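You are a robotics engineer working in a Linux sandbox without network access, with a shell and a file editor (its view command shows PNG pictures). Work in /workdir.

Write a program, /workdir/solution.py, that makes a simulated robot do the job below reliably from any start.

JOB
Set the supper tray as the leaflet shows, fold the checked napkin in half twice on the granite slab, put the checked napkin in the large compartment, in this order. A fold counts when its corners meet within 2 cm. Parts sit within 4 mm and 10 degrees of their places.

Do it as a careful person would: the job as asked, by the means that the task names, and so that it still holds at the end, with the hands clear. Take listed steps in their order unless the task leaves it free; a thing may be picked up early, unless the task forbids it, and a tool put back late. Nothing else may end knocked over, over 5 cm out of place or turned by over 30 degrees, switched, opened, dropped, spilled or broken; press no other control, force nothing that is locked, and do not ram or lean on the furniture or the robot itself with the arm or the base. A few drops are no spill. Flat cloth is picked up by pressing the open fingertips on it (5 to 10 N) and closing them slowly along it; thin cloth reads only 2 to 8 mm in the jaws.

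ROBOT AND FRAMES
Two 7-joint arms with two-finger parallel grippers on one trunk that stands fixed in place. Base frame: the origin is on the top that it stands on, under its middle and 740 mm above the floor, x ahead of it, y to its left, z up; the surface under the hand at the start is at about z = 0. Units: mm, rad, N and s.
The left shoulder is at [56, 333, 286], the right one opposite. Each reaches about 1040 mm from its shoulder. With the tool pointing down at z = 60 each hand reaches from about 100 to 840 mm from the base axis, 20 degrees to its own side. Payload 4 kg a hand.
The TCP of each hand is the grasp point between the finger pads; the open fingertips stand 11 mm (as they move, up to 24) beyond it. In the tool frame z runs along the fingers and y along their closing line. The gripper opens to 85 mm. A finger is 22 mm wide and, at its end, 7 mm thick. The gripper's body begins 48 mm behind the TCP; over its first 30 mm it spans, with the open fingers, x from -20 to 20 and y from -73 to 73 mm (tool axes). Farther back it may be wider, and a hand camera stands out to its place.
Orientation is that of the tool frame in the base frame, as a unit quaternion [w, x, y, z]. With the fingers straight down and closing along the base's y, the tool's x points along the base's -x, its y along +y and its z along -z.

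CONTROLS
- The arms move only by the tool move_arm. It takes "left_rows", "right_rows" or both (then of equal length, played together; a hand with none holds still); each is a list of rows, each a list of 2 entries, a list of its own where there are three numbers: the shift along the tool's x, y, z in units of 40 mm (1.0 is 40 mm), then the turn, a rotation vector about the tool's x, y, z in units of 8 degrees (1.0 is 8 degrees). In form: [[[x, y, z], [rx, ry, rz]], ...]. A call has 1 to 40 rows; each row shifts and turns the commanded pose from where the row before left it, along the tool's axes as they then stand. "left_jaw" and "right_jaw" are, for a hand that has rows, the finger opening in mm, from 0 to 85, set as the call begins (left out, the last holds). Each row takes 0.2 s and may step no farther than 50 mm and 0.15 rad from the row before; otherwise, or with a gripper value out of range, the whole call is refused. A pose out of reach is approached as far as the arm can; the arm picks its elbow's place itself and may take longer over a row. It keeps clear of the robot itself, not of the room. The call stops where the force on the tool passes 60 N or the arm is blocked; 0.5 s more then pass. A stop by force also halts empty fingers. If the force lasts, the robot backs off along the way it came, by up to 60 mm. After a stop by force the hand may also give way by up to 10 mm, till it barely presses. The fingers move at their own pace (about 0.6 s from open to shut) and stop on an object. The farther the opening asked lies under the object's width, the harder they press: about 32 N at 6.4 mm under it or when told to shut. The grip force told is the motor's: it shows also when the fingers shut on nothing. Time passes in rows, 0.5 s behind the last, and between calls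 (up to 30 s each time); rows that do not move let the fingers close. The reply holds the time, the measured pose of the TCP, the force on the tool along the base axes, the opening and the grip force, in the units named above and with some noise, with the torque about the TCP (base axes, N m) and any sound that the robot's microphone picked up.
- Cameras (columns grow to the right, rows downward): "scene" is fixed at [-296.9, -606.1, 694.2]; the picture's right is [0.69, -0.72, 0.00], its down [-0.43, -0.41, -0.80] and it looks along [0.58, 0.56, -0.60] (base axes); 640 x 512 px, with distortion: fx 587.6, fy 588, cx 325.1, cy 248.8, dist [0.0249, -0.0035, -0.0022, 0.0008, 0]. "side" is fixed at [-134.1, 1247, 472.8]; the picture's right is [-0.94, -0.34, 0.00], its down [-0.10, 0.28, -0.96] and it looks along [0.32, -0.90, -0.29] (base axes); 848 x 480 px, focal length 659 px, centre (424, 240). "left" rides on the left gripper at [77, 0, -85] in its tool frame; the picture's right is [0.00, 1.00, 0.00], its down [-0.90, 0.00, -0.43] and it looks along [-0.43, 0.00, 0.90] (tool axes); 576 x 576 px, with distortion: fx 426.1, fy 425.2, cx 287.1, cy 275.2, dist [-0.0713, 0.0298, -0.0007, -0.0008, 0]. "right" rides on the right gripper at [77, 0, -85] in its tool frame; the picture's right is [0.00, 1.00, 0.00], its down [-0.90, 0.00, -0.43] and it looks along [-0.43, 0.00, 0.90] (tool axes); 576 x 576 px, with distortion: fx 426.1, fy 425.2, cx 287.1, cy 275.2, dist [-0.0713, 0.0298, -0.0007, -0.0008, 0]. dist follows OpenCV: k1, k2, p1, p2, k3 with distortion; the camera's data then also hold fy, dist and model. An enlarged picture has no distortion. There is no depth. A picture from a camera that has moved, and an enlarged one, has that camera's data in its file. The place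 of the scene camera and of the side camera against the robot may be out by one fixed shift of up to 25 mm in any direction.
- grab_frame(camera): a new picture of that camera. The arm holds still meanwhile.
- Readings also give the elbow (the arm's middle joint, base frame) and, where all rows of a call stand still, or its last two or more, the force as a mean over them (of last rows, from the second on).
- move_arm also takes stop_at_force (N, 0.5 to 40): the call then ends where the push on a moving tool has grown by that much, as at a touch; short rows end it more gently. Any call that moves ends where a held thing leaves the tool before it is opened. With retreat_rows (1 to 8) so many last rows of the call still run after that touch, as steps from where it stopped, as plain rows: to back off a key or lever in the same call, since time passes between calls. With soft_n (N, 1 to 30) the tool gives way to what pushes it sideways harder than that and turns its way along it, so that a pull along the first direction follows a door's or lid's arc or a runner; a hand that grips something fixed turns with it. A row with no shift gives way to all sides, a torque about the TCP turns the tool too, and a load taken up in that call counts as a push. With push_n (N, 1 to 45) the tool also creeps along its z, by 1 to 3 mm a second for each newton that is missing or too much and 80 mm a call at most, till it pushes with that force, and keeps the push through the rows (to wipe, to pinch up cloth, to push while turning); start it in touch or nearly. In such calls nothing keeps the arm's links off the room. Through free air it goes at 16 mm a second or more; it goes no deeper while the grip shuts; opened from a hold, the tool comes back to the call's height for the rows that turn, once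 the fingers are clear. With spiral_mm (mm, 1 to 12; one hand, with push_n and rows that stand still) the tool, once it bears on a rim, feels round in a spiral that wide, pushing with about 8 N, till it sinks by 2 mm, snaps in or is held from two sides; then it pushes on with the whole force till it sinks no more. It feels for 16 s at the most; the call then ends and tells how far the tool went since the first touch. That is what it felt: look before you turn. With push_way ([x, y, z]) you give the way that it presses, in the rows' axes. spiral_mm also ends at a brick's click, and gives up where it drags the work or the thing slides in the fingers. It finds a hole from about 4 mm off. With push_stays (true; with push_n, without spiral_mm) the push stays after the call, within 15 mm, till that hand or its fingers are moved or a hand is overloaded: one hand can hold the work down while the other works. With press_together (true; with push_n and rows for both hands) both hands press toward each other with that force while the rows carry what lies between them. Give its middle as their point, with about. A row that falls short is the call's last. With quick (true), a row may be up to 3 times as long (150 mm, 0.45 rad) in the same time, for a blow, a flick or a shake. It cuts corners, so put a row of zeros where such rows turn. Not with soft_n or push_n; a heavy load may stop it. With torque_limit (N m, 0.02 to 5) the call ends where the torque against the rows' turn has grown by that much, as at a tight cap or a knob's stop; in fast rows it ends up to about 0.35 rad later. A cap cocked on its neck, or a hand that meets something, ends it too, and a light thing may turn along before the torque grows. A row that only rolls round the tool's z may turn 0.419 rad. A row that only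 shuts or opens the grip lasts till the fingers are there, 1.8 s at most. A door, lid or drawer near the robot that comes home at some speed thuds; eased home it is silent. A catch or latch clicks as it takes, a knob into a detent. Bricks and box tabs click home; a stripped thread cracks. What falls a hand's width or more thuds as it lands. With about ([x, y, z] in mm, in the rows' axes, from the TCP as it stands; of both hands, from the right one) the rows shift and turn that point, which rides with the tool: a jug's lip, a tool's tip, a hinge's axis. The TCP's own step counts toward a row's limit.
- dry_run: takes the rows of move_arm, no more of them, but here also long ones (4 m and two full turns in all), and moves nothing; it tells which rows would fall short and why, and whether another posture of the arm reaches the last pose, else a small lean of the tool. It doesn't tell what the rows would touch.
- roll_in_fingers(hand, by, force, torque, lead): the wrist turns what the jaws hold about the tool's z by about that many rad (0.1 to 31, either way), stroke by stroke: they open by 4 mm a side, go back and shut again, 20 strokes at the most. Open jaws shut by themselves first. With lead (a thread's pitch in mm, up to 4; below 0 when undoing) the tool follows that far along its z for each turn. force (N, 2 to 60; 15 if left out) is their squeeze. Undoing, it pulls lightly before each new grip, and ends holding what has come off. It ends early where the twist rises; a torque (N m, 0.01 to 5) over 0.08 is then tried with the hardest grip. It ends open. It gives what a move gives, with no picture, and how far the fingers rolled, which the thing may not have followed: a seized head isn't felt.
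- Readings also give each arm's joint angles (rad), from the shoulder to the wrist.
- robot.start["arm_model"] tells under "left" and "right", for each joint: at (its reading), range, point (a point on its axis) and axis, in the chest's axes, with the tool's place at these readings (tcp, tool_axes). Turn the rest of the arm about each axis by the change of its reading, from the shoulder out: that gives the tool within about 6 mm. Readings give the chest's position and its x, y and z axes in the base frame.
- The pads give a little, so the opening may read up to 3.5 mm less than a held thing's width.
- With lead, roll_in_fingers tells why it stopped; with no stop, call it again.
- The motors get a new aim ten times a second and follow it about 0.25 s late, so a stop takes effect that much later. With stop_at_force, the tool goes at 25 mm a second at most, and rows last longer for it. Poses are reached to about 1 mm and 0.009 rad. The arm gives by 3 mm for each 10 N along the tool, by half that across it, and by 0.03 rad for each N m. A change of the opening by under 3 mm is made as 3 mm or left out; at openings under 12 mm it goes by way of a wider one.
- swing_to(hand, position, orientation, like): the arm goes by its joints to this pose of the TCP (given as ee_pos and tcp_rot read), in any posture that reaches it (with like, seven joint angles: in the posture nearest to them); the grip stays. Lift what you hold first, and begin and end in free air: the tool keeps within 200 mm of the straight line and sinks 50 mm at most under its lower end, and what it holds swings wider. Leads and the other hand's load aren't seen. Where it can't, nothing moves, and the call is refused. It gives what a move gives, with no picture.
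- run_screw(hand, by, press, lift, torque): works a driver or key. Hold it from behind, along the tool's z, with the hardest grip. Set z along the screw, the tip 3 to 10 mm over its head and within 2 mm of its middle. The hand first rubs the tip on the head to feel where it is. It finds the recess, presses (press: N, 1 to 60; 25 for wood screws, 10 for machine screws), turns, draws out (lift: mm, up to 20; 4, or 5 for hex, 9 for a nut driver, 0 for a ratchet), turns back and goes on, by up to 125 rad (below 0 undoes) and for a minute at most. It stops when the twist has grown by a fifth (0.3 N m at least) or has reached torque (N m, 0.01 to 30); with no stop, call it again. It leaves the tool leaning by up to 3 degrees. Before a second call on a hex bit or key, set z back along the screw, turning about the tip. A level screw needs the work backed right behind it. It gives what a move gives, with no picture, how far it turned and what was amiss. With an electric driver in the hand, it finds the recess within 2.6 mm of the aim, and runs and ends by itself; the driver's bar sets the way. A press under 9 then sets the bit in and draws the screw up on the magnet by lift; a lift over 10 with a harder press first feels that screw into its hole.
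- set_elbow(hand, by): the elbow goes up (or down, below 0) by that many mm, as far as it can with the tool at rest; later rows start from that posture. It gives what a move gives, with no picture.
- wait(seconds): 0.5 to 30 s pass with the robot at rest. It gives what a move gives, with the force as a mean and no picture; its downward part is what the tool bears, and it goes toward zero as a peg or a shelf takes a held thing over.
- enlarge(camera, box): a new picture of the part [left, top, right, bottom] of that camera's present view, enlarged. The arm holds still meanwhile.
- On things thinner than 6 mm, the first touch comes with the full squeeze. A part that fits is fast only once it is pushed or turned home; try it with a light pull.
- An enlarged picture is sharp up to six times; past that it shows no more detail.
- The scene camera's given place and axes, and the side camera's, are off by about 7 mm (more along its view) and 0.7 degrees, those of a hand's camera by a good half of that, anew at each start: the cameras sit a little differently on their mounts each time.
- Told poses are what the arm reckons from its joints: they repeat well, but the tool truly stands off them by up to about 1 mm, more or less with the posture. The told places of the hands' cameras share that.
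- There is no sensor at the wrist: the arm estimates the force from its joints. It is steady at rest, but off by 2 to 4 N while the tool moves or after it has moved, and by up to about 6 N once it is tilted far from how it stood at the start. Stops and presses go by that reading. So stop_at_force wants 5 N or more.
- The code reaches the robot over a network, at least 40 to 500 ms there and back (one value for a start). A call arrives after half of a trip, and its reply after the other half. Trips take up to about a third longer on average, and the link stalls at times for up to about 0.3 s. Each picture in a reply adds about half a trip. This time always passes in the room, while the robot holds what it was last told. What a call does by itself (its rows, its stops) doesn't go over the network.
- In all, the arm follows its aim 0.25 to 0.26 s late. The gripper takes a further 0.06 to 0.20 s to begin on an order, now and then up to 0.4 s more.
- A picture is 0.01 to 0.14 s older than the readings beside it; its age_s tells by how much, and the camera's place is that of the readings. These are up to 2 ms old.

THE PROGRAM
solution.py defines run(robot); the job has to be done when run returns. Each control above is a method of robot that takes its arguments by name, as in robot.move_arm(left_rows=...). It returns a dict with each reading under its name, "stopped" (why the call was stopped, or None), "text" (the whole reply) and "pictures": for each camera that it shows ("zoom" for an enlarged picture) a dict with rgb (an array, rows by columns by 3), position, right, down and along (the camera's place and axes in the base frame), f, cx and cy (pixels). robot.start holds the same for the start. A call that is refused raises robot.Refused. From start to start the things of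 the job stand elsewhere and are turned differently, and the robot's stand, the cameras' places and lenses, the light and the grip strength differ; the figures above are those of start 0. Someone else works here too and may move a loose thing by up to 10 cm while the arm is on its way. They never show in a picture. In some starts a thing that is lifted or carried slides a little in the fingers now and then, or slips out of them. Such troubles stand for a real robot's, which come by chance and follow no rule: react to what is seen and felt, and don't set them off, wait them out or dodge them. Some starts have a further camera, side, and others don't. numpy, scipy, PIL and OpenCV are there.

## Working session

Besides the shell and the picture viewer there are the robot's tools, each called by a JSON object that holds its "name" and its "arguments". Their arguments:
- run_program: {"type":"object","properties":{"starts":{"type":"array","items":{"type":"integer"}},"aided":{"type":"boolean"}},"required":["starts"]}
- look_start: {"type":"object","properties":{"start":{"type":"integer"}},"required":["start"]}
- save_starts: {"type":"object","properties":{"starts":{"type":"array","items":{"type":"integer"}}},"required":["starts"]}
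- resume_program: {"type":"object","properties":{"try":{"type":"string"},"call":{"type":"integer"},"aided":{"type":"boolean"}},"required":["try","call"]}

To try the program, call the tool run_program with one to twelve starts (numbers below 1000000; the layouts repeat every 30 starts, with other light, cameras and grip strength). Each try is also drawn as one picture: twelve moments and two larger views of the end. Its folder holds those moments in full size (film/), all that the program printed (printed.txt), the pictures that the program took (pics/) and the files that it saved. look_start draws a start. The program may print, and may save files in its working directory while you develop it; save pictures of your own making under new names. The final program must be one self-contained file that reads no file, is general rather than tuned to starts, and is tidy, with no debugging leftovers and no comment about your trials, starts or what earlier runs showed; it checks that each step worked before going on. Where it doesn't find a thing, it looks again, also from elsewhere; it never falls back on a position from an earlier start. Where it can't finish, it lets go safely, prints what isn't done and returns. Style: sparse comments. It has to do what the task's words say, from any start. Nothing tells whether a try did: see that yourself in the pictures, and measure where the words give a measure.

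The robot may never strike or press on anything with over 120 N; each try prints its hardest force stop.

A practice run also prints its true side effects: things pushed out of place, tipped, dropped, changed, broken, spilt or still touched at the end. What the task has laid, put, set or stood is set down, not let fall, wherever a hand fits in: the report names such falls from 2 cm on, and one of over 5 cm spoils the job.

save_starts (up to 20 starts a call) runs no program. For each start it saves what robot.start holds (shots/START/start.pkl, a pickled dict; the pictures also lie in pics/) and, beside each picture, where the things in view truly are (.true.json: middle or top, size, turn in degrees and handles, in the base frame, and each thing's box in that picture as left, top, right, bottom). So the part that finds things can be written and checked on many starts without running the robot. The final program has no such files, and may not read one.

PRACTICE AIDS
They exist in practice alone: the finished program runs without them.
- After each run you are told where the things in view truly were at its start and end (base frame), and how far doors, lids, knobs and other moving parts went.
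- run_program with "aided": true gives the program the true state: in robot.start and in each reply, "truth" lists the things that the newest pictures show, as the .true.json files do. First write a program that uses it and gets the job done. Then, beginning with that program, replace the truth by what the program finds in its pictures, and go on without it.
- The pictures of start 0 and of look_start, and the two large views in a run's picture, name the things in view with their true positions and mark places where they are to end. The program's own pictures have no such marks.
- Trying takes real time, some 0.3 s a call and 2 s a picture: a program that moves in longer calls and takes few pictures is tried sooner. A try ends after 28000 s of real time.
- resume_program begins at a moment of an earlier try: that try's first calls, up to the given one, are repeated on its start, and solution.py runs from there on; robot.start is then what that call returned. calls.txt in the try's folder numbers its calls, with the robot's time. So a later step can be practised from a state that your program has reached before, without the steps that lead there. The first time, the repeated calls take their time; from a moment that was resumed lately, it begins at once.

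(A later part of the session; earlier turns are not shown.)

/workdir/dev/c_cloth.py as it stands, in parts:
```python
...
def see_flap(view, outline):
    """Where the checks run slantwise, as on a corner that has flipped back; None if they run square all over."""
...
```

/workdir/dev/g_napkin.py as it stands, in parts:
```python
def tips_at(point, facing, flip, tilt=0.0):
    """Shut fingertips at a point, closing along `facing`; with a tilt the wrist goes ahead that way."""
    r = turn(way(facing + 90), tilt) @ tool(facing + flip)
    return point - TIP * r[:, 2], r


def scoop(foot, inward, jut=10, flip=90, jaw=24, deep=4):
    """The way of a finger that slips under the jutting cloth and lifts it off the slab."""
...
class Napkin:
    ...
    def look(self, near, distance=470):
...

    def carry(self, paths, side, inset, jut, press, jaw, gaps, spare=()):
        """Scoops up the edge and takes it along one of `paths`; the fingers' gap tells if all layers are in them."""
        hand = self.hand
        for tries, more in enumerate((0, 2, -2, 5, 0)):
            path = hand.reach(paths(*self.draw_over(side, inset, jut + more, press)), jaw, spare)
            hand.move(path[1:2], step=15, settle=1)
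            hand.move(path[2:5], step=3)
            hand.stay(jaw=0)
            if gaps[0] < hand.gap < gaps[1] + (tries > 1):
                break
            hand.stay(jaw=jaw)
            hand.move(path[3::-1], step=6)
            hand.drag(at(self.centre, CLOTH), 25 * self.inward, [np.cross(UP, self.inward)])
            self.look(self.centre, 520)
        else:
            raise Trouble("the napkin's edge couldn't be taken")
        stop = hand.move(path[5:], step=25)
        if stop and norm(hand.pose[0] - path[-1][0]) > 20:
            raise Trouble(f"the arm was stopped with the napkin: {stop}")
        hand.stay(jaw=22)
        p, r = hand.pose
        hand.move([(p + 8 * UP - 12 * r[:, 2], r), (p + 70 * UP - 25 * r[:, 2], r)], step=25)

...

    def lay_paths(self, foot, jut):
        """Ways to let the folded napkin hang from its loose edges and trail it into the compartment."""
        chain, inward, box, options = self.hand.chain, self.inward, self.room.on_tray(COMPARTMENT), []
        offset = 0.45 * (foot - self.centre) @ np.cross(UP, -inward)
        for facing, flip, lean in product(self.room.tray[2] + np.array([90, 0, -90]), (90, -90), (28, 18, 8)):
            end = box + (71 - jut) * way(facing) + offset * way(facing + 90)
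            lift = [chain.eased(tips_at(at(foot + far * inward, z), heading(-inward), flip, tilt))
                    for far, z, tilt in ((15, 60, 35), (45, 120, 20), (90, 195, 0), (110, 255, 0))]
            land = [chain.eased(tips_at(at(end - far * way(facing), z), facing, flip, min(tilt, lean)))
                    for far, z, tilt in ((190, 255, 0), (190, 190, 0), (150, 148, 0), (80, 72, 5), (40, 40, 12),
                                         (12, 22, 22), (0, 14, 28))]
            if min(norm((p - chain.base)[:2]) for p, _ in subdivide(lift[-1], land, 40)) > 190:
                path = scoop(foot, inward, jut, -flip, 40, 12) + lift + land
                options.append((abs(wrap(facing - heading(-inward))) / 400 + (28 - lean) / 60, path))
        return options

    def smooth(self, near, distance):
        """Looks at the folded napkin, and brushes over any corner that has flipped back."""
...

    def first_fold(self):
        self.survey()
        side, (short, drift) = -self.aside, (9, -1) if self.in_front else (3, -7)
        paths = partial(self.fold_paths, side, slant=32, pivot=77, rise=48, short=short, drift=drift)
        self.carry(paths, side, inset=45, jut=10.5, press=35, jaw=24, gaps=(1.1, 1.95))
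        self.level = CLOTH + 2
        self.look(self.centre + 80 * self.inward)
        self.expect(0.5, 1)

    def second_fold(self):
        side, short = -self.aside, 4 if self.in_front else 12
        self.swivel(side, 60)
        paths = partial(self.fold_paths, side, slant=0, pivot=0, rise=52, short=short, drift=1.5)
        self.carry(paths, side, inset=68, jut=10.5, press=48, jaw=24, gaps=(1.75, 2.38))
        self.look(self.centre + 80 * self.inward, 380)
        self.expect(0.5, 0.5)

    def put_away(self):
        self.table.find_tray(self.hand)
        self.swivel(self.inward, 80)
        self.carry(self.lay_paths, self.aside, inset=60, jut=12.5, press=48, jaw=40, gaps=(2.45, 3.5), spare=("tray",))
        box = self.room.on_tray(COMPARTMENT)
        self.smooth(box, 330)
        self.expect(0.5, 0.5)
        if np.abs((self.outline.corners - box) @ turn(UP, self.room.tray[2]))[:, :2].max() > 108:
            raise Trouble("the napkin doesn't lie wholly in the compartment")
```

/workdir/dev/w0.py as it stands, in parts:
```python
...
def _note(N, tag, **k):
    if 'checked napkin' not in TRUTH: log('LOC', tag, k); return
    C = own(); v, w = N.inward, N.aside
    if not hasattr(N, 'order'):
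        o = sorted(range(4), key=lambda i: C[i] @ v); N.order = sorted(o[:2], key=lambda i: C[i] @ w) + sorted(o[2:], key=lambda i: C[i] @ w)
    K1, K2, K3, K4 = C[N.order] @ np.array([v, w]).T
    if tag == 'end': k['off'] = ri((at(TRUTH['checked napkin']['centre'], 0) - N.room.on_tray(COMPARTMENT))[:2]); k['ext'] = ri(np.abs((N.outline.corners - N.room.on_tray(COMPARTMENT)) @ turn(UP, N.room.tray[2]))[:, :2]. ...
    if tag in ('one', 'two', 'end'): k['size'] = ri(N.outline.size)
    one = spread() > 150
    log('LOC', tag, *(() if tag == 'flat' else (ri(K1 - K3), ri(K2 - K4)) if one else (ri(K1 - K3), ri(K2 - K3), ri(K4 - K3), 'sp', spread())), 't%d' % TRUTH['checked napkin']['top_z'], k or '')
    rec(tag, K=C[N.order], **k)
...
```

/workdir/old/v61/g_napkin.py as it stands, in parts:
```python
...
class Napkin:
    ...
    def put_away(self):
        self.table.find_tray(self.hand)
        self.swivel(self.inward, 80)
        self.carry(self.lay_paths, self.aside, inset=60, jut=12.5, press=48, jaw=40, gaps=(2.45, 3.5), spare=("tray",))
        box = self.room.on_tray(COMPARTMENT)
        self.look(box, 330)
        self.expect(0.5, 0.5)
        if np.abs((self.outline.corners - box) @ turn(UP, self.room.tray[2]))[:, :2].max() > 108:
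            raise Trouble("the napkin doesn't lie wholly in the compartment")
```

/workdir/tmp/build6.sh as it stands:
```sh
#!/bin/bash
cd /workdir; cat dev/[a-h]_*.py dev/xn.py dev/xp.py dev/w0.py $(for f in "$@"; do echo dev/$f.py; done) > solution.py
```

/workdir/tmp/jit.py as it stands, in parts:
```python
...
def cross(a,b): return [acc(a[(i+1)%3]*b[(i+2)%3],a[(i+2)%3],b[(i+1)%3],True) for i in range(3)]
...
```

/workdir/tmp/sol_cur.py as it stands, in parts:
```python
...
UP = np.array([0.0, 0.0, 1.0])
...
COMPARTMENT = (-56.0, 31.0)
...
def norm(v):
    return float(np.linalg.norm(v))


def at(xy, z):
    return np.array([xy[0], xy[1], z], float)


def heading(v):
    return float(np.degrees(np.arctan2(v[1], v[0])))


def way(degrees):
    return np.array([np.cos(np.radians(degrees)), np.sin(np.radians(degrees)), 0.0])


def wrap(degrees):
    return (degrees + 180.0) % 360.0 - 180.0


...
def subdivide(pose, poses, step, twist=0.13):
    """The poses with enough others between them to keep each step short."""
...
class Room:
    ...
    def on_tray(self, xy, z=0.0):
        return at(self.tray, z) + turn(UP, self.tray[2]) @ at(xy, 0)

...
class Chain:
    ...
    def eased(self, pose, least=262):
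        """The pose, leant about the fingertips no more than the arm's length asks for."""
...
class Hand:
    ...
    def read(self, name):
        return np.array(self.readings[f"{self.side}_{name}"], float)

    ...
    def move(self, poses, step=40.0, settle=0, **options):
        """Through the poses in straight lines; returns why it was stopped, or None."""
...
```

```bash
cd /workdir; mkdir -p old/v64; cp dev/[a-h]_*.py old/v64/; python - <<'E'
import re
s=open('dev/g_napkin.py').read()
a=s.index('    def lay_paths'); b=s.index('    def first_fold')
s=s[:a]+'''    def lay_paths(self, foot, jut):
        """Ways to let the folded napkin hang plumb from its loose edges and trail it into the compartment."""
        chain, inward, box, options = self.hand.chain, self.inward, self.room.on_tray(COMPARTMENT), []
        offset = 0.45 * (foot - self.centre) @ np.cross(UP, -inward)
        for facing, flip, lean in product(self.room.tray[2] + np.array([90, 0, -90]), (90, -90), (28, 18, 8)):
            end = box + (67 - jut) * way(facing) + offset * way(facing + 90)
            lift = [chain.eased(tips_at(at(foot + far * inward, z), heading(-inward), flip, tilt))
                    for far, z, tilt in ((46, 60, 22), (72, 95, 8), (115, 145, 0), (135, 190, 0), (135, 255, 0))]
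            land = [chain.eased(tips_at(at(end - far * way(facing), z), facing, flip, min(tilt, lean)))
                    for far, z, tilt in ((185, 255, 0), (185, 190, 0), (140, 146, 0), (100, 108, 0), (63, 72, 3),
                                         (30, 40, 12), (9, 22, 22), (0, 14, 28))]
            if min(norm((p - chain.base)[:2]) for p, _ in subdivide(lift[-1], land, 40)) > 190:
                path = scoop(foot, inward, jut, -flip, 40, 20) + lift + land
                options.append((abs(wrap(facing - heading(-inward))) / 400 + (28 - lean) / 60, path))
        return options

'''+s[b:]
s=s.replace("def carry(self, paths, side, inset, jut, press, jaw, gaps, spare=()):","def carry(self, paths, side, inset, jut, press, jaw, gaps, step=25, spare=()):")
s=s.replace("gaps[1] + (tries > 1)","gaps[1] + (tries > 0)").replace("hand.move(path[5:], step=25)","hand.move(path[5:], step=step)")
s=s.replace("gaps=(1.75, 2.38)","gaps=(1.75, 2.5)")
s=s.replace('''        self.carry(self.lay_paths, self.aside, inset=60, jut=12.5, press=48, jaw=40, gaps=(2.45, 3.5), spare=("tray",))
''','''        self.carry(self.lay_paths, self.aside, inset=68, jut=12.5, press=48, jaw=40, gaps=(2.45, 4.2), step=16,
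                   spare=("tray",))
''')
s=s.replace("self.smooth(box, 330)","self.look(box, 330)")
s=s.replace("side, short = -self.aside, 4 if self.in_front else 12","side, (short, drift) = -self.aside, (2, -1.5) if self.in_front else (12, 1.5)").replace("short=short, drift=1.5)","short=short, drift=drift)")
open('dev/g_napkin.py','w').write(s)
s=open('dev/w0.py').read()
s=s.replace("    if tag in ('one', 'two', 'end'): k['size']","    if tag in ('two', 'end') and see_flap(N.view, N.outline) is not None: k['FLAP'] = 1\n    if tag in ('one', 'two', 'end'): k['size']")
open('dev/w0.py','w').write(s)
E
sed -n '/def first_fold/,$p' dev/g_napkin.py; bash tmp/build6.sh w1; cat tmp/chk.sh; bash tmp/chk.sh 0 1 2>&1 | tail -20; cat dev/c_cloth.py
```

```text
    def first_fold(self):
        self.survey()
        side, (short, drift) = -self.aside, (9, -1) if self.in_front else (3, -7)
        paths = partial(self.fold_paths, side, slant=32, pivot=77, rise=48, short=short, drift=drift)
        self.carry(paths, side, inset=45, jut=10.5, press=35, jaw=24, gaps=(1.1, 1.95))
        self.level = CLOTH + 2
        self.look(self.centre + 80 * self.inward)
        self.expect(0.5, 1)

    def second_fold(self):
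        side, (short, drift) = -self.aside, (2, -1.5) if self.in_front else (12, 1.5)
        self.swivel(side, 60)
        paths = partial(self.fold_paths, side, slant=0, pivot=0, rise=52, short=short, drift=drift)
        self.carry(paths, side, inset=68, jut=10.5, press=48, jaw=24, gaps=(1.75, 2.5))
        self.look(self.centre + 80 * self.inward, 380)
        self.expect(0.5, 0.5)

    def put_away(self):
        self.table.find_tray(self.hand)
        self.swivel(self.inward, 80)
        self.carry(self.lay_paths, self.aside, inset=68, jut=12.5, press=48, jaw=40, gaps=(2.45, 4.2), step=16,
                   spare=("tray",))
        box = self.room.on_tray(COMPARTMENT)
        self.look(box, 330)
        self.expect(0.5, 0.5)
        if np.abs((self.outline.corners - box) @ turn(UP, self.room.tray[2]))[:, :2].max() > 108:
            raise Trouble("the napkin doesn't lie wholly in the compartment")
#!/bin/bash
cd /workdir; for s in "$@"; do ( python tmp/mock.py $s >/dev/null 2>tmp/err_$s.txt; echo "$s $(grep -h -E 'LOC (trouble|facing)' tmp/mk_start$s/log.txt | cut -c5- | sed "s,\[.*t11,,;s,t11,," | tr '\n' ' ') $(tail -1 tmp/err_$s.txt)"; rm -rf tmp/mk_start$s tmp/err_$s.txt ) & while [ $(jobs -r | wc -l) -ge 2 ]; do sleep 0.2; done; done; wait
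0 facing -91  
1 facing -91  


class Outline:
    """The napkin's outline: four sides, each a curve round a rectangle."""

    def __init__(self, centre, yaw, sides):
        slopes = [np.polyfit(s @ way(yaw + 90 * k + 90), s @ way(yaw + 90 * k), 1)[0] for k, s in enumerate(sides)]
        yaw -= np.degrees(np.average(slopes, weights=[len(s) ** 2 for s in sides]))
        self.sides, self.corners = sides, []
        for k in range(4):
            (a, b), (c, d) = sides[k][[-8, -1]], sides[(k + 1) % 4][[7, 0]]
            ahead, back = unit(unit(b - a) + way(yaw + 90 * k + 90)), unit(unit(d - c) + way(yaw + 90 * k))
            self.corners.append(b + ahead * np.linalg.solve(np.array([ahead[:2], -back[:2]]).T, (d - b)[:2])[0])
        self.corners = np.array(self.corners)
        self.centre, self.yaw = centre, yaw
        self.points = np.concatenate([np.vstack([s, c]) for s, c in zip(sides, self.corners)])
        self.size = np.array([np.median(sides[k] @ way(yaw + 90 * k)) - np.median(sides[k + 2] @ way(yaw + 90 * k))
                              for k in (0, 1)])

    def edge(self, near, inward):
        """The point of the outline that lies in line with `near` along `inward`."""
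        side = self.sides[int(np.round(wrap(heading(-inward) - self.yaw) / 90)) % 4]
        aside = np.abs((side - near) @ np.cross(UP, inward))
        return near + inward * np.mean((side[aside < aside.min() + 9] - near) @ inward)


def see_napkin(view, near, half=270):
    """The outline of the checked cloth near a point, or None."""
    points = grid(near, 0, half)
    rgb, free = view.sample(points, view.colours(0.9)), view.sample(points, view.free) > 0
    red, green, blue = np.moveaxis(rgb + 1, -1, 0)
    checks = ((red - 2 * green + blue) / (red + green + blue) > 0.22) & (red > 1.9 * green) & (red > 40) & free
    checks = cv2.morphologyEx(checks.astype(np.uint8), cv2.MORPH_OPEN, disc(2))
    count, labels = cv2.connectedComponents(cv2.dilate(checks, disc(15)))
    if count < 2:
        return None
    cloth = checks * (labels == 1 + np.argmax(np.bincount(labels[checks > 0])[1:]))
    if cloth.sum() < 1500:
        return None
    middle, size, yaw = cv2.minAreaRect(points[cloth > 0][:, :2].astype(np.float32))
    centre, size = at(middle, near[2]), np.array(size) / 2

    # A colour table learnt inside and outside the red checks tells cloth from ground.
    hull = cv2.fillConvexPoly(np.zeros_like(checks), cv2.convexHull(cv2.findNonZero(cloth)), 1)
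    away = cv2.distanceTransform(1 - hull, cv2.DIST_L2, 3)
    shade = np.log(rgb + 1)
    cells = np.stack([(shade[..., 0] - shade[..., 1]) * 30 + 8, (shade[..., 1] - shade[..., 2]) * 30 + 12,
                      shade[..., 1] * 9 - 15], axis=-1)
    cells = np.ravel_multi_index(tuple(np.moveaxis(cells.astype(int), -1, 0)), (64, 40, 40), mode="clip")
    inside, outside = (ndimage.gaussian_filter(np.bincount(cells[m], minlength=102400).reshape(64, 40, 40)
                                               / max(m.sum(), 1), 1.0).ravel()
                       for m in ((hull > 0) & free, (away > 14) & (away < 45) & free))
    vote = ((inside - outside) / (inside + outside + 2e-6))[cells].astype(np.float32) * free

    sides, seen = [], []
    for k in range(4):
        out, depth, length = yaw + 90 * k, size[k % 2], size[1 - k % 2]
        band = grid(centre + (depth - 10) * way(out), out, (36, max(length - 12, 12)))
        cell = (band - points[0, 0]).astype(np.float32)
        votes = cv2.remap(vote, cell[..., 1], cell[..., 0], cv2.INTER_LINEAR)
        gain = ndimage.gaussian_filter1d(np.cumsum(votes, axis=0), 7, axis=1, mode="nearest")
        best = ndimage.gaussian_filter1d(np.argmax(gain, axis=0) + 0.5, 4, mode="nearest")
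        sides.append((band[0] + best[:, None] * way(out))[::3])
        seen.append(view.sample((sides[-1] + 4 * way(out))[None], view.free).mean())
    outline = Outline(centre, yaw, sides)
    outline.whole = min(seen) > 0.9
    return outline


def see_rim(view, near, inward, reach):
    """The slab's edge within `reach` of a guess, as a point and the way in; None if it doesn't show."""
    band = grid(at(near, SLAB_TOP), heading(-inward), (reach, 180))
    free = view.sample(band, view.free) > 0
    red, yellow = hues(view.sample(band, view.balanced(0.8)) + 1e-3)
    vote = np.clip(np.hypot(red, yellow) / 0.26 - 1, -1, 1) * free
    found = np.argmax(ndimage.uniform_filter1d(np.cumsum(vote, axis=0), 9, axis=1), axis=0) + 0.5
    along = np.arange(len(found)) - 180
    seen = (found > 2) & (found < 2 * reach - 2) & free[np.minimum(found.astype(int) + 4, 2 * reach), along + 180]
    lines = np.array(list(product(np.arange(-0.1, 0.1, 0.005), range(2 * reach))))
    close = (np.abs(lines[:, :1] * along + lines[:, 1:] - found) < 1.5) & seen
    close = close[np.argmax(close.sum(axis=1))]
    if close.sum() < 70:
        return None
    slope, middle = np.polyfit(along[close], found[close], 1)
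    return at(near, 0) + (reach - middle) * inward, way(heading(inward) - np.degrees(slope))


def see_flap(view, outline):
    """Where the checks run slantwise, as on a corner that has flipped back; None if they run square all over."""
    points = grid(outline.centre, outline.yaw, 64)
    along, across = np.gradient(ndimage.gaussian_filter(np.log(view.sample(points)[..., 1] + 2.0), 1.7))
    slope = along + 1j * across
    square, whole = (ndimage.gaussian_filter(np.abs(slope) * share, 11) for share in (np.cos(4 * np.angle(slope)), 1))
    slant = square < -0.03 * whole
    return points[slant].mean(axis=0) if slant.sum() > 150 else None
```

{"name": "run_program", "arguments": {"starts": [16200,16232,16268,16301,16333,16369,16401,16417,16441,16473,16504,16536], "aided": true}}

```text
start 16200: the program ran to its end; ended at 199 s after 79 calls; force stops 0; side effects: none; picture: runs/065_start16200/film.png
truly, at the start (base frame, mm): soup cup middle [277.0, 378.0, 34.0], turned -109.0 degrees; soup cup cover middle [344.0, 318.0, 17.0], turned -93.0 degrees; salt pot middle [447.0, 454.0, 27.0], turned 125.0 degrees; pepper pot middle [530.0, 531.0, 27.0], turned -140.0 degrees; relish dish middle [460.0, 334.0, 16.0], turned -91.0 degrees; beech soup spoon middle [193.0, 418.0, 7.0], turned -59.0 degrees; checked napkin middle [371.0, -241.0, 8.0], its own corners [[209.0, -69.0, 9.0], [202.0, -392.0, 9.0], [525.0, -406.0, 9.0], [532.0, -82.0, 9.0]], 100% lying open; granite slab top [371.0, -240.0, 8.0], turned -91.0 degrees; large compartment top [301.0, 161.0, 6.0], turned -91.0 degrees; supper tray middle [357.0, 130.0, 9.0], turned -91.0 degrees; leaflet middle [646.0, 176.0, 133.0], turned -91.0 degrees; empanada middle [422.0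, 624.0, 23.0], turned -88.0 degrees; empanada middle [340.0, 626.0, 23.0], turned -97.0 degrees; walnut board middle [340.0, 626.0, 6.0], turned -91.0 degrees; empanada middle [258.0, 627.0, 23.0], turned -86.0 degrees
truly, at the end (base frame, mm): soup cup middle [277.0, 378.0, 34.0], turned -109.0 degrees; soup cup cover middle [344.0, 318.0, 17.0], turned -93.0 degrees; salt pot middle [447.0, 454.0, 27.0], turned 125.0 degrees; pepper pot middle [530.0, 531.0, 27.0], turned -140.0 degrees; relish dish middle [460.0, 334.0, 16.0], turned -91.0 degrees; beech soup spoon middle [193.0, 418.0, 7.0], turned -59.0 degrees; checked napkin middle [305.0, 164.0, 10.0], its own corners [[383.0, 80.0, 8.0], [377.0, 82.0, 8.0], [376.0, 82.0, 7.0], [310.0, 148.0, 7.0]], 27% lying open; granite slab top [371.0, -240.0, 8.0], turned -91.0 degrees; large compartment top [301.0, 161.0, 6.0], turned -91.0 degrees; supper tray middle [357.0, 130.0, 9.0], turned -91.0 degrees; leaflet middle [646.0, 176.0, 133.0], turned -91.0 degrees

start 16232: the program ran to its end; ended at 212 s after 90 calls; force stops 0; side effects: none; picture: runs/065_start16232/film.png
truly, at the start (base frame, mm): soup cup middle [270.0, 428.0, 34.0], turned -118.0 degrees; soup cup cover middle [388.0, 401.0, 17.0], turned -88.0 degrees; salt pot middle [488.0, 572.0, 27.0], turned 119.0 degrees; pepper pot middle [584.0, 579.0, 27.0], turned -162.0 degrees; relish dish middle [500.0, 486.0, 16.0], turned -52.0 degrees; beech soup spoon middle [170.0, 454.0, 7.0], turned -52.0 degrees; checked napkin middle [371.0, -170.0, 8.0], its own corners [[209.0, 2.0, 9.0], [202.0, -322.0, 9.0], [525.0, -335.0, 9.0], [532.0, -12.0, 9.0]], 100% lying open; granite slab top [371.0, -169.0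, 8.0], turned -91.0 degrees; large compartment top [301.0, 232.0, 6.0], turned -91.0 degrees; leaflet middle [646.0, 247.0, 133.0], turned -91.0 degrees; supper tray middle [357.0, 201.0, 9.0], turned -91.0 degrees; empanada middle [422.0, 695.0, 23.0], turned -88.0 degrees; empanada middle [340.0, 696.0, 23.0], turned -97.0 degrees; walnut board middle [340.0, 696.0, 6.0], turned -91.0 degrees; empanada middle [258.0, 698.0, 23.0], turned -86.0 degrees
truly, at the end (base frame, mm): soup cup middle [270.0, 428.0, 34.0], turned -118.0 degrees; soup cup cover middle [388.0, 401.0, 17.0], turned -88.0 degrees; salt pot middle [488.0, 572.0, 27.0], turned 119.0 degrees; pepper pot middle [584.0, 579.0, 27.0], turned -162.0 degrees; relish dish middle [500.0, 486.0, 16.0], turned -52.0 degrees; beech soup spoon middle [170.0, 454.0, 7.0], turned -52.0 degrees; checked napkin middle [313.0, 237.0, 10.0], its own corners [[396.0, 160.0, 8.0], [388.0, 157.0, 8.0], [388.0, 158.0, 7.0], [317.0, 219.0, 7.0]], 27% lying open; granite slab top [371.0, -169.0, 8.0], turned -91.0 degrees; large compartment top [301.0, 232.0, 6.0], turned -91.0 degrees; supper tray middle [357.0, 201.0, 9.0], turned -91.0 degrees; leaflet middle [646.0, 247.0, 133.0], turned -91.0 degrees; empanada middle [258.0, 698.0, 23.0], turned -86.0 degrees

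start 16268: the program ran to its end; ended at 203 s after 83 calls; force stops 0; side effects: none; picture: runs/065_start16268/film.png
truly, at the start (base frame, mm): soup cup middle [174.0, 412.0, 34.0], turned -91.0 degrees; soup cup cover middle [348.0, 394.0, 17.0], turned -99.0 degrees; salt pot middle [452.0, 499.0, 27.0], turned -144.0 degrees; pepper pot middle [536.0, 554.0, 27.0], turned -92.0 degrees; relish dish middle [460.0, 404.0, 16.0], turned -91.0 degrees; beech soup spoon middle [333.0, 525.0, 7.0], turned -67.0 degrees; checked napkin middle [371.0, -170.0, 8.0], its own corners [[209.0, 2.0, 9.0], [202.0, -322.0, 9.0], [525.0, -335.0, 9.0], [532.0, -12.0, 9.0]], 100% lying open; granite slab top [371.0, -169.0, 8.0], turned -91.0 degrees; large compartment top [301.0, 232.0, 6.0], turned -91.0 degrees; empanada middle [422.0, 695.0, 23.0], turned -88.0 degrees; empanada middle [340.0, 696.0, 23.0], turned -97.0 degrees; supper tray middle [357.0, 201.0, 9.0], turned -91.0 degrees; walnut board middle [340.0, 696.0, 6.0], turned -91.0 degrees; leaflet middle [646.0, 247.0, 133.0], turned -91.0 degrees; empanada middle [258.0, 698.0, 23.0], turned -86.0 degrees
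truly, at the end (base frame, mm): soup cup middle [174.0, 412.0, 34.0], turned -91.0 degrees; soup cup cover middle [348.0, 394.0, 17.0], turned -99.0 degrees; salt pot middle [452.0, 499.0, 27.0], turned -144.0 degrees; pepper pot middle [536.0, 554.0, 27.0], turned -92.0 degrees; relish dish middle [460.0, 404.0, 16.0], turned -91.0 degrees; beech soup spoon middle [333.0, 525.0, 7.0], turned -67.0 degrees; checked napkin middle [308.0, 241.0, 10.0], its own corners [[387.0, 161.0, 9.0], [384.0, 165.0, 8.0], [381.0, 160.0, 7.0], [313.0, 224.0, 7.0]], 27% lying open; granite slab top [371.0, -169.0, 8.0], turned -91.0 degrees; large compartment top [301.0, 232.0, 6.0], turned -91.0 degrees; supper tray middle [357.0, 201.0, 9.0], turned -91.0 degrees; leaflet middle [646.0, 247.0, 133.0], turned -91.0 degrees; empanada middle [258.0, 698.0, 23.0], turned -86.0 degrees

start 16301: the program ran to its end; ended at 200 s after 81 calls; force stops 0; side effects: none; picture: runs/065_start16301/film.png
truly, at the start (base frame, mm): soup cup middle [253.0, 339.0, 34.0], turned -119.0 degrees; soup cup cover middle [339.0, 319.0, 17.0], turned -109.0 degrees; salt pot middle [505.0, 434.0, 27.0], turned -8.0 degrees; pepper pot middle [489.0, 507.0, 27.0], turned -145.0 degrees; relish dish middle [418.0, 375.0, 16.0], turned -66.0 degrees; beech soup spoon middle [153.0, 444.0, 7.0], turned -118.0 degrees; checked napkin middle [371.0, -241.0, 8.0], its own corners [[209.0, -69.0, 9.0], [202.0, -392.0, 9.0], [525.0, -406.0, 9.0], [532.0, -82.0, 9.0]], 100% lying open; granite slab top [371.0, -240.0, 8.0], turned -91.0 degrees; large compartment top [301.0, 161.0, 6.0], turned -91.0 degrees; empanada middle [340.0, 626.0, 23.0], turned -97.0 degrees; empanada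 middle [258.0, 627.0, 23.0], turned -86.0 degrees; white pizza box inner wall middle [352.0, 764.0, 2.0], turned to 0.0 degrees (shut 90.0, open 0.0); white pizza box wall top middle [352.0, 791.0, 2.0], turned to -0.0 degrees (shut 90.0, open 0.0); walnut board middle [340.0, 626.0, 6.0], turned -91.0 degrees; empanada middle [422.0, 624.0, 23.0], turned -88.0 degrees; white pizza box front wall middle [353.0, 818.0, 2.0], turned to -0.0 degrees (shut 90.0, open 0.0)
truly, at the end (base frame, mm): soup cup middle [253.0, 339.0, 34.0], turned -119.0 degrees; soup cup cover middle [339.0, 319.0, 17.0], turned -109.0 degrees; salt pot middle [505.0, 434.0, 27.0], turned -8.0 degrees; pepper pot middle [489.0, 507.0, 27.0], turned -145.0 degrees; relish dish middle [418.0, 375.0, 16.0], turned -66.0 degrees; beech soup spoon middle [153.0, 444.0, 7.0], turned -118.0 degrees; checked napkin middle [309.0, 159.0, 13.0], its own corners [[354.0, 123.0, 7.0], [330.0, 120.0, 7.0], [307.0, 111.0, 7.0], [285.0, 124.0, 7.0]], 25% lying open; granite slab top [371.0, -240.0, 8.0], turned -91.0 degrees; large compartment top [301.0, 161.0, 6.0], turned -91.0 degrees; supper tray middle [357.0, 130.0, 9.0], turned -91.0 degrees; leaflet middle [646.0, 176.0, 133.0], turned -91.0 degrees
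truly, parts that move: white pizza box inner wall turns from 90 (shut) to 0 (open) degrees: 0 at the start, 0 to 0 on the way, 0 at the end; white pizza box wall top turns from 90 (shut) to 0 (open) degrees: -0 at the start, -0 to -0 on the way, -0 at the end; white pizza box front wall turns from 90 (shut) to 0 (open) degrees: -0 at the start, -0 to -0 on the way, -0 at the end

start 16333: the program ran to its end; ended at 195 s after 83 calls; force stops 0; side effects: none; picture: runs/065_start16333/film.png
truly, at the start (base frame, mm): soup cup middle [270.0, 349.0, 34.0], turned -82.0 degrees; soup cup cover middle [416.0, 380.0, 17.0], turned -92.0 degrees; salt pot middle [472.0, 497.0, 27.0], turned 49.0 degrees; pepper pot middle [510.0, 434.0, 27.0], turned -59.0 degrees; relish dish middle [536.0, 542.0, 16.0], turned -54.0 degrees; beech soup spoon middle [328.0, 483.0, 7.0], turned -88.0 degrees; checked napkin middle [407.0, -205.0, 8.0], its own corners [[244.0, -33.0, 9.0], [237.0, -357.0, 9.0], [560.0, -370.0, 9.0], [567.0, -47.0, 9.0]], 100% lying open; granite slab top [406.0, -205.0, 8.0], turned -91.0 degrees; large compartment top [336.0, 197.0, 6.0], turned -91.0 degrees; supper tray middle [392.0, 166.0, 9.0], turned -91.0 degrees; leaflet middle [682.0, 233.0, 133.0], turned -91.0 degrees; empanada middle [457.0, 660.0, 23.0], turned -88.0 degrees; empanada middle [375.0, 661.0, 23.0], turned -97.0 degrees; walnut board middle [375.0, 661.0, 6.0], turned -91.0 degrees; empanada middle [293.0, 662.0, 23.0], turned -86.0 degrees
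truly, at the end (base frame, mm): soup cup middle [270.0, 349.0, 34.0], turned -82.0 degrees; soup cup cover middle [416.0, 380.0, 17.0], turned -92.0 degrees; salt pot middle [472.0, 497.0, 27.0], turned 49.0 degrees; pepper pot middle [510.0, 434.0, 27.0], turned -59.0 degrees; relish dish middle [536.0, 542.0, 16.0], turned -54.0 degrees; beech soup spoon middle [328.0, 483.0, 7.0], turned -88.0 degrees; checked napkin middle [340.0, 202.0, 10.0], its own corners [[422.0, 124.0, 10.0], [414.0, 119.0, 7.0], [412.0, 124.0, 7.0], [358.0, 169.0, 7.0]], 28% lying open; granite slab top [406.0, -205.0, 8.0], turned -91.0 degrees; large compartment top [336.0, 197.0, 6.0], turned -91.0 degrees; supper tray middle [392.0, 166.0, 9.0], turned -91.0 degrees; leaflet middle [682.0, 233.0, 133.0], turned -91.0 degrees

start 16369: the program ran to its end; ended at 213 s after 90 calls; force stops 0; side effects: none; picture: runs/065_start16369/film.png
truly, at the start (base frame, mm): soup cup middle [265.0, 306.0, 34.0], turned -99.0 degrees; soup cup cover middle [392.0, 340.0, 17.0], turned -91.0 degrees; salt pot middle [441.0, 474.0, 27.0], turned -101.0 degrees; pepper pot middle [472.0, 413.0, 27.0], turned -62.0 degrees; relish dish middle [568.0, 502.0, 16.0], turned -129.0 degrees; beech soup spoon middle [224.0, 389.0, 7.0], turned -76.0 degrees; checked napkin middle [371.0, -241.0, 8.0], its own corners [[209.0, -69.0, 9.0], [202.0, -392.0, 9.0], [525.0, -406.0, 9.0], [532.0, -82.0, 9.0]], 100% lying open; granite slab top [371.0, -240.0, 8.0], turned -91.0 degrees; large compartment top [301.0, 161.0, 6.0], turned -91.0 degrees; supper tray middle [357.0, 130.0, 9.0], turned -91.0 degrees; leaflet middle [646.0, 176.0, 133.0], turned -92.0 degrees
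truly, at the end (base frame, mm): soup cup middle [265.0, 306.0, 34.0], turned -99.0 degrees; soup cup cover middle [392.0, 340.0, 17.0], turned -91.0 degrees; salt pot middle [441.0, 474.0, 27.0], turned -101.0 degrees; pepper pot middle [472.0, 413.0, 27.0], turned -62.0 degrees; relish dish middle [568.0, 502.0, 16.0], turned -129.0 degrees; beech soup spoon middle [224.0, 389.0, 7.0], turned -76.0 degrees; checked napkin middle [294.0, 166.0, 10.0], its own corners [[378.0, 90.0, 7.0], [372.0, 88.0, 8.0], [370.0, 88.0, 7.0], [361.0, 93.0, 7.0]], 27% lying open; granite slab top [371.0, -240.0, 8.0], turned -91.0 degrees; large compartment top [301.0, 161.0, 6.0], turned -91.0 degrees; supper tray middle [357.0, 130.0, 9.0], turned -91.0 degrees; leaflet middle [646.0, 176.0, 133.0], turned -92.0 degrees

start 16401: the program ran to its end; ended at 226 s after 89 calls; force stops 0; side effects: none; picture: runs/065_start16401/film.png
truly, at the start (base frame, mm): soup cup middle [158.0, 250.0, 34.0], turned -109.0 degrees; soup cup cover middle [325.0, 347.0, 17.0], turned -109.0 degrees; salt pot middle [472.0, 477.0, 27.0], turned 56.0 degrees; pepper pot middle [553.0, 477.0, 27.0], turned -88.0 degrees; relish dish middle [489.0, 398.0, 16.0], turned 42.0 degrees; beech soup spoon middle [310.0, 445.0, 7.0], turned -118.0 degrees; checked napkin middle [371.0, -241.0, 8.0], its own corners [[209.0, -69.0, 9.0], [202.0, -392.0, 9.0], [525.0, -406.0, 9.0], [532.0, -82.0, 9.0]], 100% lying open; granite slab top [371.0, -240.0, 8.0], turned -91.0 degrees; large compartment top [301.0, 161.0, 6.0], turned -91.0 degrees; supper tray middle [357.0, 130.0, 9.0], turned -91.0 degrees; leaflet middle [646.0, 176.0, 133.0], turned -91.0 degrees
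truly, at the end (base frame, mm): soup cup middle [158.0, 250.0, 34.0], turned -109.0 degrees; soup cup cover middle [325.0, 347.0, 17.0], turned -109.0 degrees; salt pot middle [472.0, 477.0, 27.0], turned 56.0 degrees; pepper pot middle [553.0, 477.0, 27.0], turned -88.0 degrees; relish dish middle [489.0, 398.0, 16.0], turned 42.0 degrees; beech soup spoon middle [310.0, 445.0, 7.0], turned -118.0 degrees; checked napkin middle [303.0, 167.0, 10.0], its own corners [[383.0, 88.0, 9.0], [376.0, 89.0, 8.0], [378.0, 90.0, 7.0], [371.0, 93.0, 7.0]], 27% lying open; granite slab top [371.0, -240.0, 8.0], turned -91.0 degrees; large compartment top [301.0, 161.0, 6.0], turned -91.0 degrees; supper tray middle [357.0, 130.0, 9.0], turned -91.0 degrees; leaflet middle [646.0, 176.0, 133.0], turned -91.0 degrees
truly, parts that move: white pizza box left side turns from 90 (shut) to 0 (open) degrees: 0 at the start, 0 to 0 on the way, 0 at the end; white pizza box inner wall turns from 90 (shut) to 0 (open) degrees: 0 at the start, 0 to 0 on the way, 0 at the end

start 16417: the program ran to its end; ended at 226 s after 88 calls; force stops 0; side effects: none; picture: runs/065_start16417/film.png
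truly, at the start (base frame, mm): soup cup middle [195.0, 393.0, 34.0], turned -91.0 degrees; soup cup cover middle [359.0, 448.0, 17.0], turned -61.0 degrees; salt pot middle [471.0, 526.0, 27.0], turned -104.0 degrees; pepper pot middle [545.0, 609.0, 27.0], turned -119.0 degrees; relish dish middle [511.0, 457.0, 16.0], turned -95.0 degrees; beech soup spoon middle [264.0, 553.0, 7.0], turned -97.0 degrees; checked napkin middle [407.0, -135.0, 8.0], its own corners [[244.0, 37.0, 9.0], [237.0, -286.0, 9.0], [560.0, -300.0, 9.0], [567.0, 24.0, 9.0]], 100% lying open; granite slab top [406.0, -134.0, 8.0], turned -91.0 degrees; large compartment top [336.0, 267.0, 6.0], turned -91.0 degrees; leaflet middle [682.0, 282.0, 133.0], turned -91.0 degrees; empanada middle [457.0, 730.0, 23.0], turned -88.0 degrees; empanada middle [375.0, 732.0, 23.0], turned -97.0 degrees; supper tray middle [392.0, 236.0, 9.0], turned -91.0 degrees; walnut board middle [375.0, 732.0, 6.0], turned -91.0 degrees; empanada middle [293.0, 733.0, 23.0], turned -86.0 degrees
truly, at the end (base frame, mm): soup cup middle [195.0, 393.0, 34.0], turned -91.0 degrees; soup cup cover middle [359.0, 448.0, 17.0], turned -61.0 degrees; salt pot middle [471.0, 526.0, 27.0], turned -104.0 degrees; pepper pot middle [545.0, 609.0, 27.0], turned -119.0 degrees; relish dish middle [511.0, 457.0, 16.0], turned -95.0 degrees; beech soup spoon middle [264.0, 553.0, 7.0], turned -97.0 degrees; checked napkin middle [339.0, 273.0, 10.0], its own corners [[420.0, 195.0, 7.0], [414.0, 193.0, 7.0], [412.0, 191.0, 7.0], [402.0, 195.0, 7.0]], 28% lying open; granite slab top [406.0, -134.0, 8.0], turned -91.0 degrees; large compartment top [336.0, 267.0, 6.0], turned -91.0 degrees; supper tray middle [392.0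, 236.0, 9.0], turned -91.0 degrees; leaflet middle [682.0, 282.0, 133.0], turned -91.0 degrees

start 16441: the program ran to its end; ended at 196 s after 81 calls; force stops 0; side effects: none; picture: runs/065_start16441/film.png
truly, at the start (base frame, mm): soup cup middle [119.0, -215.0, 34.0], turned -61.0 degrees; soup cup cover middle [304.0, -238.0, 17.0], turned -103.0 degrees; salt pot middle [503.0, -54.0, 27.0], turned 155.0 degrees; pepper pot middle [505.0, -152.0, 27.0], turned -71.0 degrees; relish dish middle [434.0, -202.0, 16.0], turned -82.0 degrees; beech soup spoon middle [233.0, -122.0, 7.0], turned -121.0 degrees; checked napkin middle [371.0, -806.0, 8.0], its own corners [[209.0, -634.0, 9.0], [202.0, -958.0, 9.0], [525.0, -972.0, 9.0], [532.0, -648.0, 9.0]], 100% lying open; granite slab top [371.0, -806.0, 8.0], turned -91.0 degrees; large compartment top [301.0, -404.0, 6.0], turned -91.0 degrees; empanada middle [422.0, 59.0, 23.0], turned -88.0 degrees; empanada middle [340.0, 60.0, 23.0], turned -97.0 degrees; walnut board middle [340.0, 60.0, 6.0], turned -91.0 degrees; empanada middle [258.0, 61.0, 23.0], turned -86.0 degrees; supper tray middle [357.0, -435.0, 9.0], turned -91.0 degrees; leaflet middle [646.0, -390.0, 133.0], turned -91.0 degrees; white pizza box inner wall middle [352.0, 198.0, 2.0], turned to 0.0 degrees (shut 90.0, open 0.0)
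truly, at the end (base frame, mm): soup cup middle [119.0, -215.0, 34.0], turned -61.0 degrees; soup cup cover middle [304.0, -238.0, 17.0], turned -103.0 degrees; salt pot middle [503.0, -54.0, 27.0], turned 155.0 degrees; pepper pot middle [505.0, -152.0, 27.0], turned -71.0 degrees; relish dish middle [434.0, -202.0, 16.0], turned -82.0 degrees; beech soup spoon middle [233.0, -122.0, 7.0], turned -121.0 degrees; checked napkin middle [308.0, -408.0, 11.0], its own corners [[227.0, -488.0, 7.0], [230.0, -483.0, 8.0], [228.0, -482.0, 9.0], [237.0, -477.0, 7.0]], 27% lying open; granite slab top [371.0, -806.0, 8.0], turned -91.0 degrees; large compartment top [301.0, -404.0, 6.0], turned -91.0 degrees; supper tray middle [357.0, -435.0, 9.0], turned -91.0 degrees; leaflet middle [646.0, -390.0, 133.0], turned -91.0 degrees
truly, parts that move: white pizza box inner wall turns from 90 (shut) to 0 (open) degrees: 0 at the start, 0 to 0 on the way, 0 at the end

start 16473: the program ran to its end; ended at 200 s after 82 calls; force stops 0; side effects: none; picture: runs/065_start16473/film.png
truly, at the start (base frame, mm): soup cup middle [98.0, -72.0, 34.0], turned -141.0 degrees; soup cup cover middle [260.0, -11.0, 17.0], turned -125.0 degrees; salt pot middle [429.0, 120.0, 27.0], turned 133.0 degrees; pepper pot middle [475.0, 150.0, 27.0], turned -144.0 degrees; relish dish middle [401.0, -43.0, 16.0], turned -117.0 degrees; beech soup spoon middle [228.0, 78.0, 7.0], turned -80.0 degrees; checked napkin middle [371.0, -594.0, 8.0], its own corners [[209.0, -422.0, 9.0], [202.0, -746.0, 9.0], [525.0, -759.0, 9.0], [532.0, -436.0, 9.0]], 100% lying open; granite slab top [371.0, -593.0, 8.0], turned -91.0 degrees; large compartment top [301.0,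 -192.0, 6.0], turned -91.0 degrees; supper tray middle [357.0, -223.0, 9.0], turned -91.0 degrees; leaflet middle [646.0, -178.0, 133.0], turned -91.0 degrees; empanada middle [422.0, 271.0, 23.0], turned -88.0 degrees; walnut board middle [340.0, 272.0, 6.0], turned -91.0 degrees; empanada middle [258.0, 273.0, 23.0], turned -86.0 degrees
truly, at the end (base frame, mm): soup cup middle [98.0, -72.0, 34.0], turned -141.0 degrees; soup cup cover middle [260.0, -11.0, 17.0], turned -125.0 degrees; salt pot middle [429.0, 120.0, 27.0], turned 133.0 degrees; pepper pot middle [475.0, 150.0, 27.0], turned -144.0 degrees; relish dish middle [401.0, -43.0, 16.0], turned -117.0 degrees; beech soup spoon middle [228.0, 78.0, 7.0], turned -80.0 degrees; checked napkin middle [306.0, -198.0, 11.0], its own corners [[232.0, -282.0, 8.0], [236.0, -276.0, 9.0], [235.0, -278.0, 9.0], [238.0, -276.0, 7.0]], 28% lying open; granite slab top [371.0, -593.0, 8.0], turned -91.0 degrees; large compartment top [301.0, -192.0, 6.0], turned -91.0 degrees; supper tray middle [357.0, -223.0, 9.0], turned -91.0 degrees; leaflet middle [646.0, -178.0, 133.0], turned -91.0 degrees
truly, parts that move: white pizza box left back ear turns from 90 (shut) to 0 (open) degrees: 0 at the start, 0 to 0 on the way, 0 at the end

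start 16504: the program ran to its end; ended at 195 s after 78 calls; force stops 0; side effects: none; picture: runs/065_start16504/film.png
truly, at the start (base frame, mm): soup cup middle [143.0, 6.0, 34.0], turned -72.0 degrees; soup cup cover middle [373.0, -22.0, 17.0], turned -105.0 degrees; salt pot middle [442.0, 121.0, 27.0], turned -176.0 degrees; pepper pot middle [480.0, 65.0, 27.0], turned 71.0 degrees; relish dish middle [505.0, 169.0, 16.0], turned 58.0 degrees; beech soup spoon middle [283.0, 100.0, 7.0], turned -77.0 degrees; checked napkin middle [371.0, -594.0, 8.0], its own corners [[209.0, -422.0, 9.0], [202.0, -746.0, 9.0], [525.0, -759.0, 9.0], [532.0, -436.0, 9.0]], 100% lying open; granite slab top [371.0, -593.0, 8.0], turned -91.0 degrees; large compartment top [301.0, -192.0, 6.0], turned -91.0 degrees; supper tray middle [357.0, -223.0, 9.0], turned -91.0 degrees; leaflet middle [646.0, -178.0, 133.0], turned -91.0 degrees; empanada middle [422.0, 271.0, 23.0], turned -88.0 degrees; empanada middle [340.0, 272.0, 23.0], turned -97.0 degrees; walnut board middle [340.0, 272.0, 6.0], turned -91.0 degrees; empanada middle [258.0, 273.0, 23.0], turned -86.0 degrees
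truly, at the end (base frame, mm): soup cup middle [143.0, 6.0, 34.0], turned -72.0 degrees; soup cup cover middle [373.0, -22.0, 17.0], turned -105.0 degrees; salt pot middle [442.0, 121.0, 27.0], turned -176.0 degrees; pepper pot middle [480.0, 65.0, 27.0], turned 71.0 degrees; relish dish middle [505.0, 169.0, 16.0], turned 58.0 degrees; beech soup spoon middle [283.0, 100.0, 7.0], turned -77.0 degrees; checked napkin middle [306.0, -197.0, 10.0], its own corners [[232.0, -281.0, 8.0], [236.0, -275.0, 9.0], [230.0, -275.0, 9.0], [236.0, -274.0, 7.0]], 27% lying open; granite slab top [371.0, -593.0, 8.0], turned -91.0 degrees; large compartment top [301.0, -192.0, 6.0], turned -91.0 degrees; supper tray middle [357.0, -223.0, 9.0], turned -91.0 degrees; leaflet middle [646.0, -178.0, 133.0], turned -91.0 degrees

start 16536: the program ran to its end; ended at 195 s after 79 calls; force stops 0; side effects: none; picture: runs/065_start16536/film.png
truly, at the start (base frame, mm): soup cup middle [106.0, -219.0, 34.0], turned -32.0 degrees; soup cup cover middle [248.0, -190.0, 17.0], turned -114.0 degrees; salt pot middle [501.0, -48.0, 27.0], turned 130.0 degrees; pepper pot middle [455.0, -117.0, 27.0], turned -36.0 degrees; relish dish middle [396.0, -270.0, 16.0], turned -95.0 degrees; beech soup spoon middle [216.0, -116.0, 7.0], turned -87.0 degrees; checked napkin middle [371.0, -806.0, 8.0], its own corners [[209.0, -634.0, 9.0], [202.0, -958.0, 9.0], [525.0, -972.0, 9.0], [532.0, -648.0, 9.0]], 100% lying open; granite slab top [371.0, -806.0, 8.0], turned -91.0 degrees; large compartment top [301.0, -404.0, 6.0], turned -91.0 degrees; empanada middle [422.0, 59.0, 23.0], turned -88.0 degrees; empanada middle [340.0, 60.0, 23.0], turned -97.0 degrees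; supper tray middle [357.0, -435.0, 9.0], turned -91.0 degrees; walnut board middle [340.0, 60.0, 6.0], turned -91.0 degrees; empanada middle [258.0, 61.0, 23.0], turned -86.0 degrees; leaflet middle [646.0, -390.0, 133.0], turned -91.0 degrees; white pizza box inner wall middle [352.0, 198.0, 2.0], turned to 0.0 degrees (shut 90.0, open 0.0)
truly, at the end (base frame, mm): soup cup middle [106.0, -219.0, 34.0], turned -32.0 degrees; soup cup cover middle [248.0, -190.0, 17.0], turned -114.0 degrees; salt pot middle [501.0, -48.0, 27.0], turned 130.0 degrees; pepper pot middle [455.0, -117.0, 27.0], turned -36.0 degrees; relish dish middle [396.0, -270.0, 16.0], turned -95.0 degrees; beech soup spoon middle [216.0, -116.0, 7.0], turned -87.0 degrees; checked napkin middle [309.0, -409.0, 10.0], its own corners [[231.0, -489.0, 8.0], [239.0, -486.0, 9.0], [230.0, -482.0, 8.0], [238.0, -487.0, 7.0]], 27% lying open; granite slab top [371.0, -806.0, 8.0], turned -91.0 degrees; large compartment top [301.0, -404.0, 6.0], turned -91.0 degrees; supper tray middle [357.0, -435.0, 9.0], turned -91.0 degrees; leaflet middle [646.0, -390.0, 133.0], turned -91.0 degrees
truly, parts that move: white pizza box inner wall turns from 90 (shut) to 0 (open) degrees: 0 at the start, 0 to 0 on the way, 0 at the end
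```

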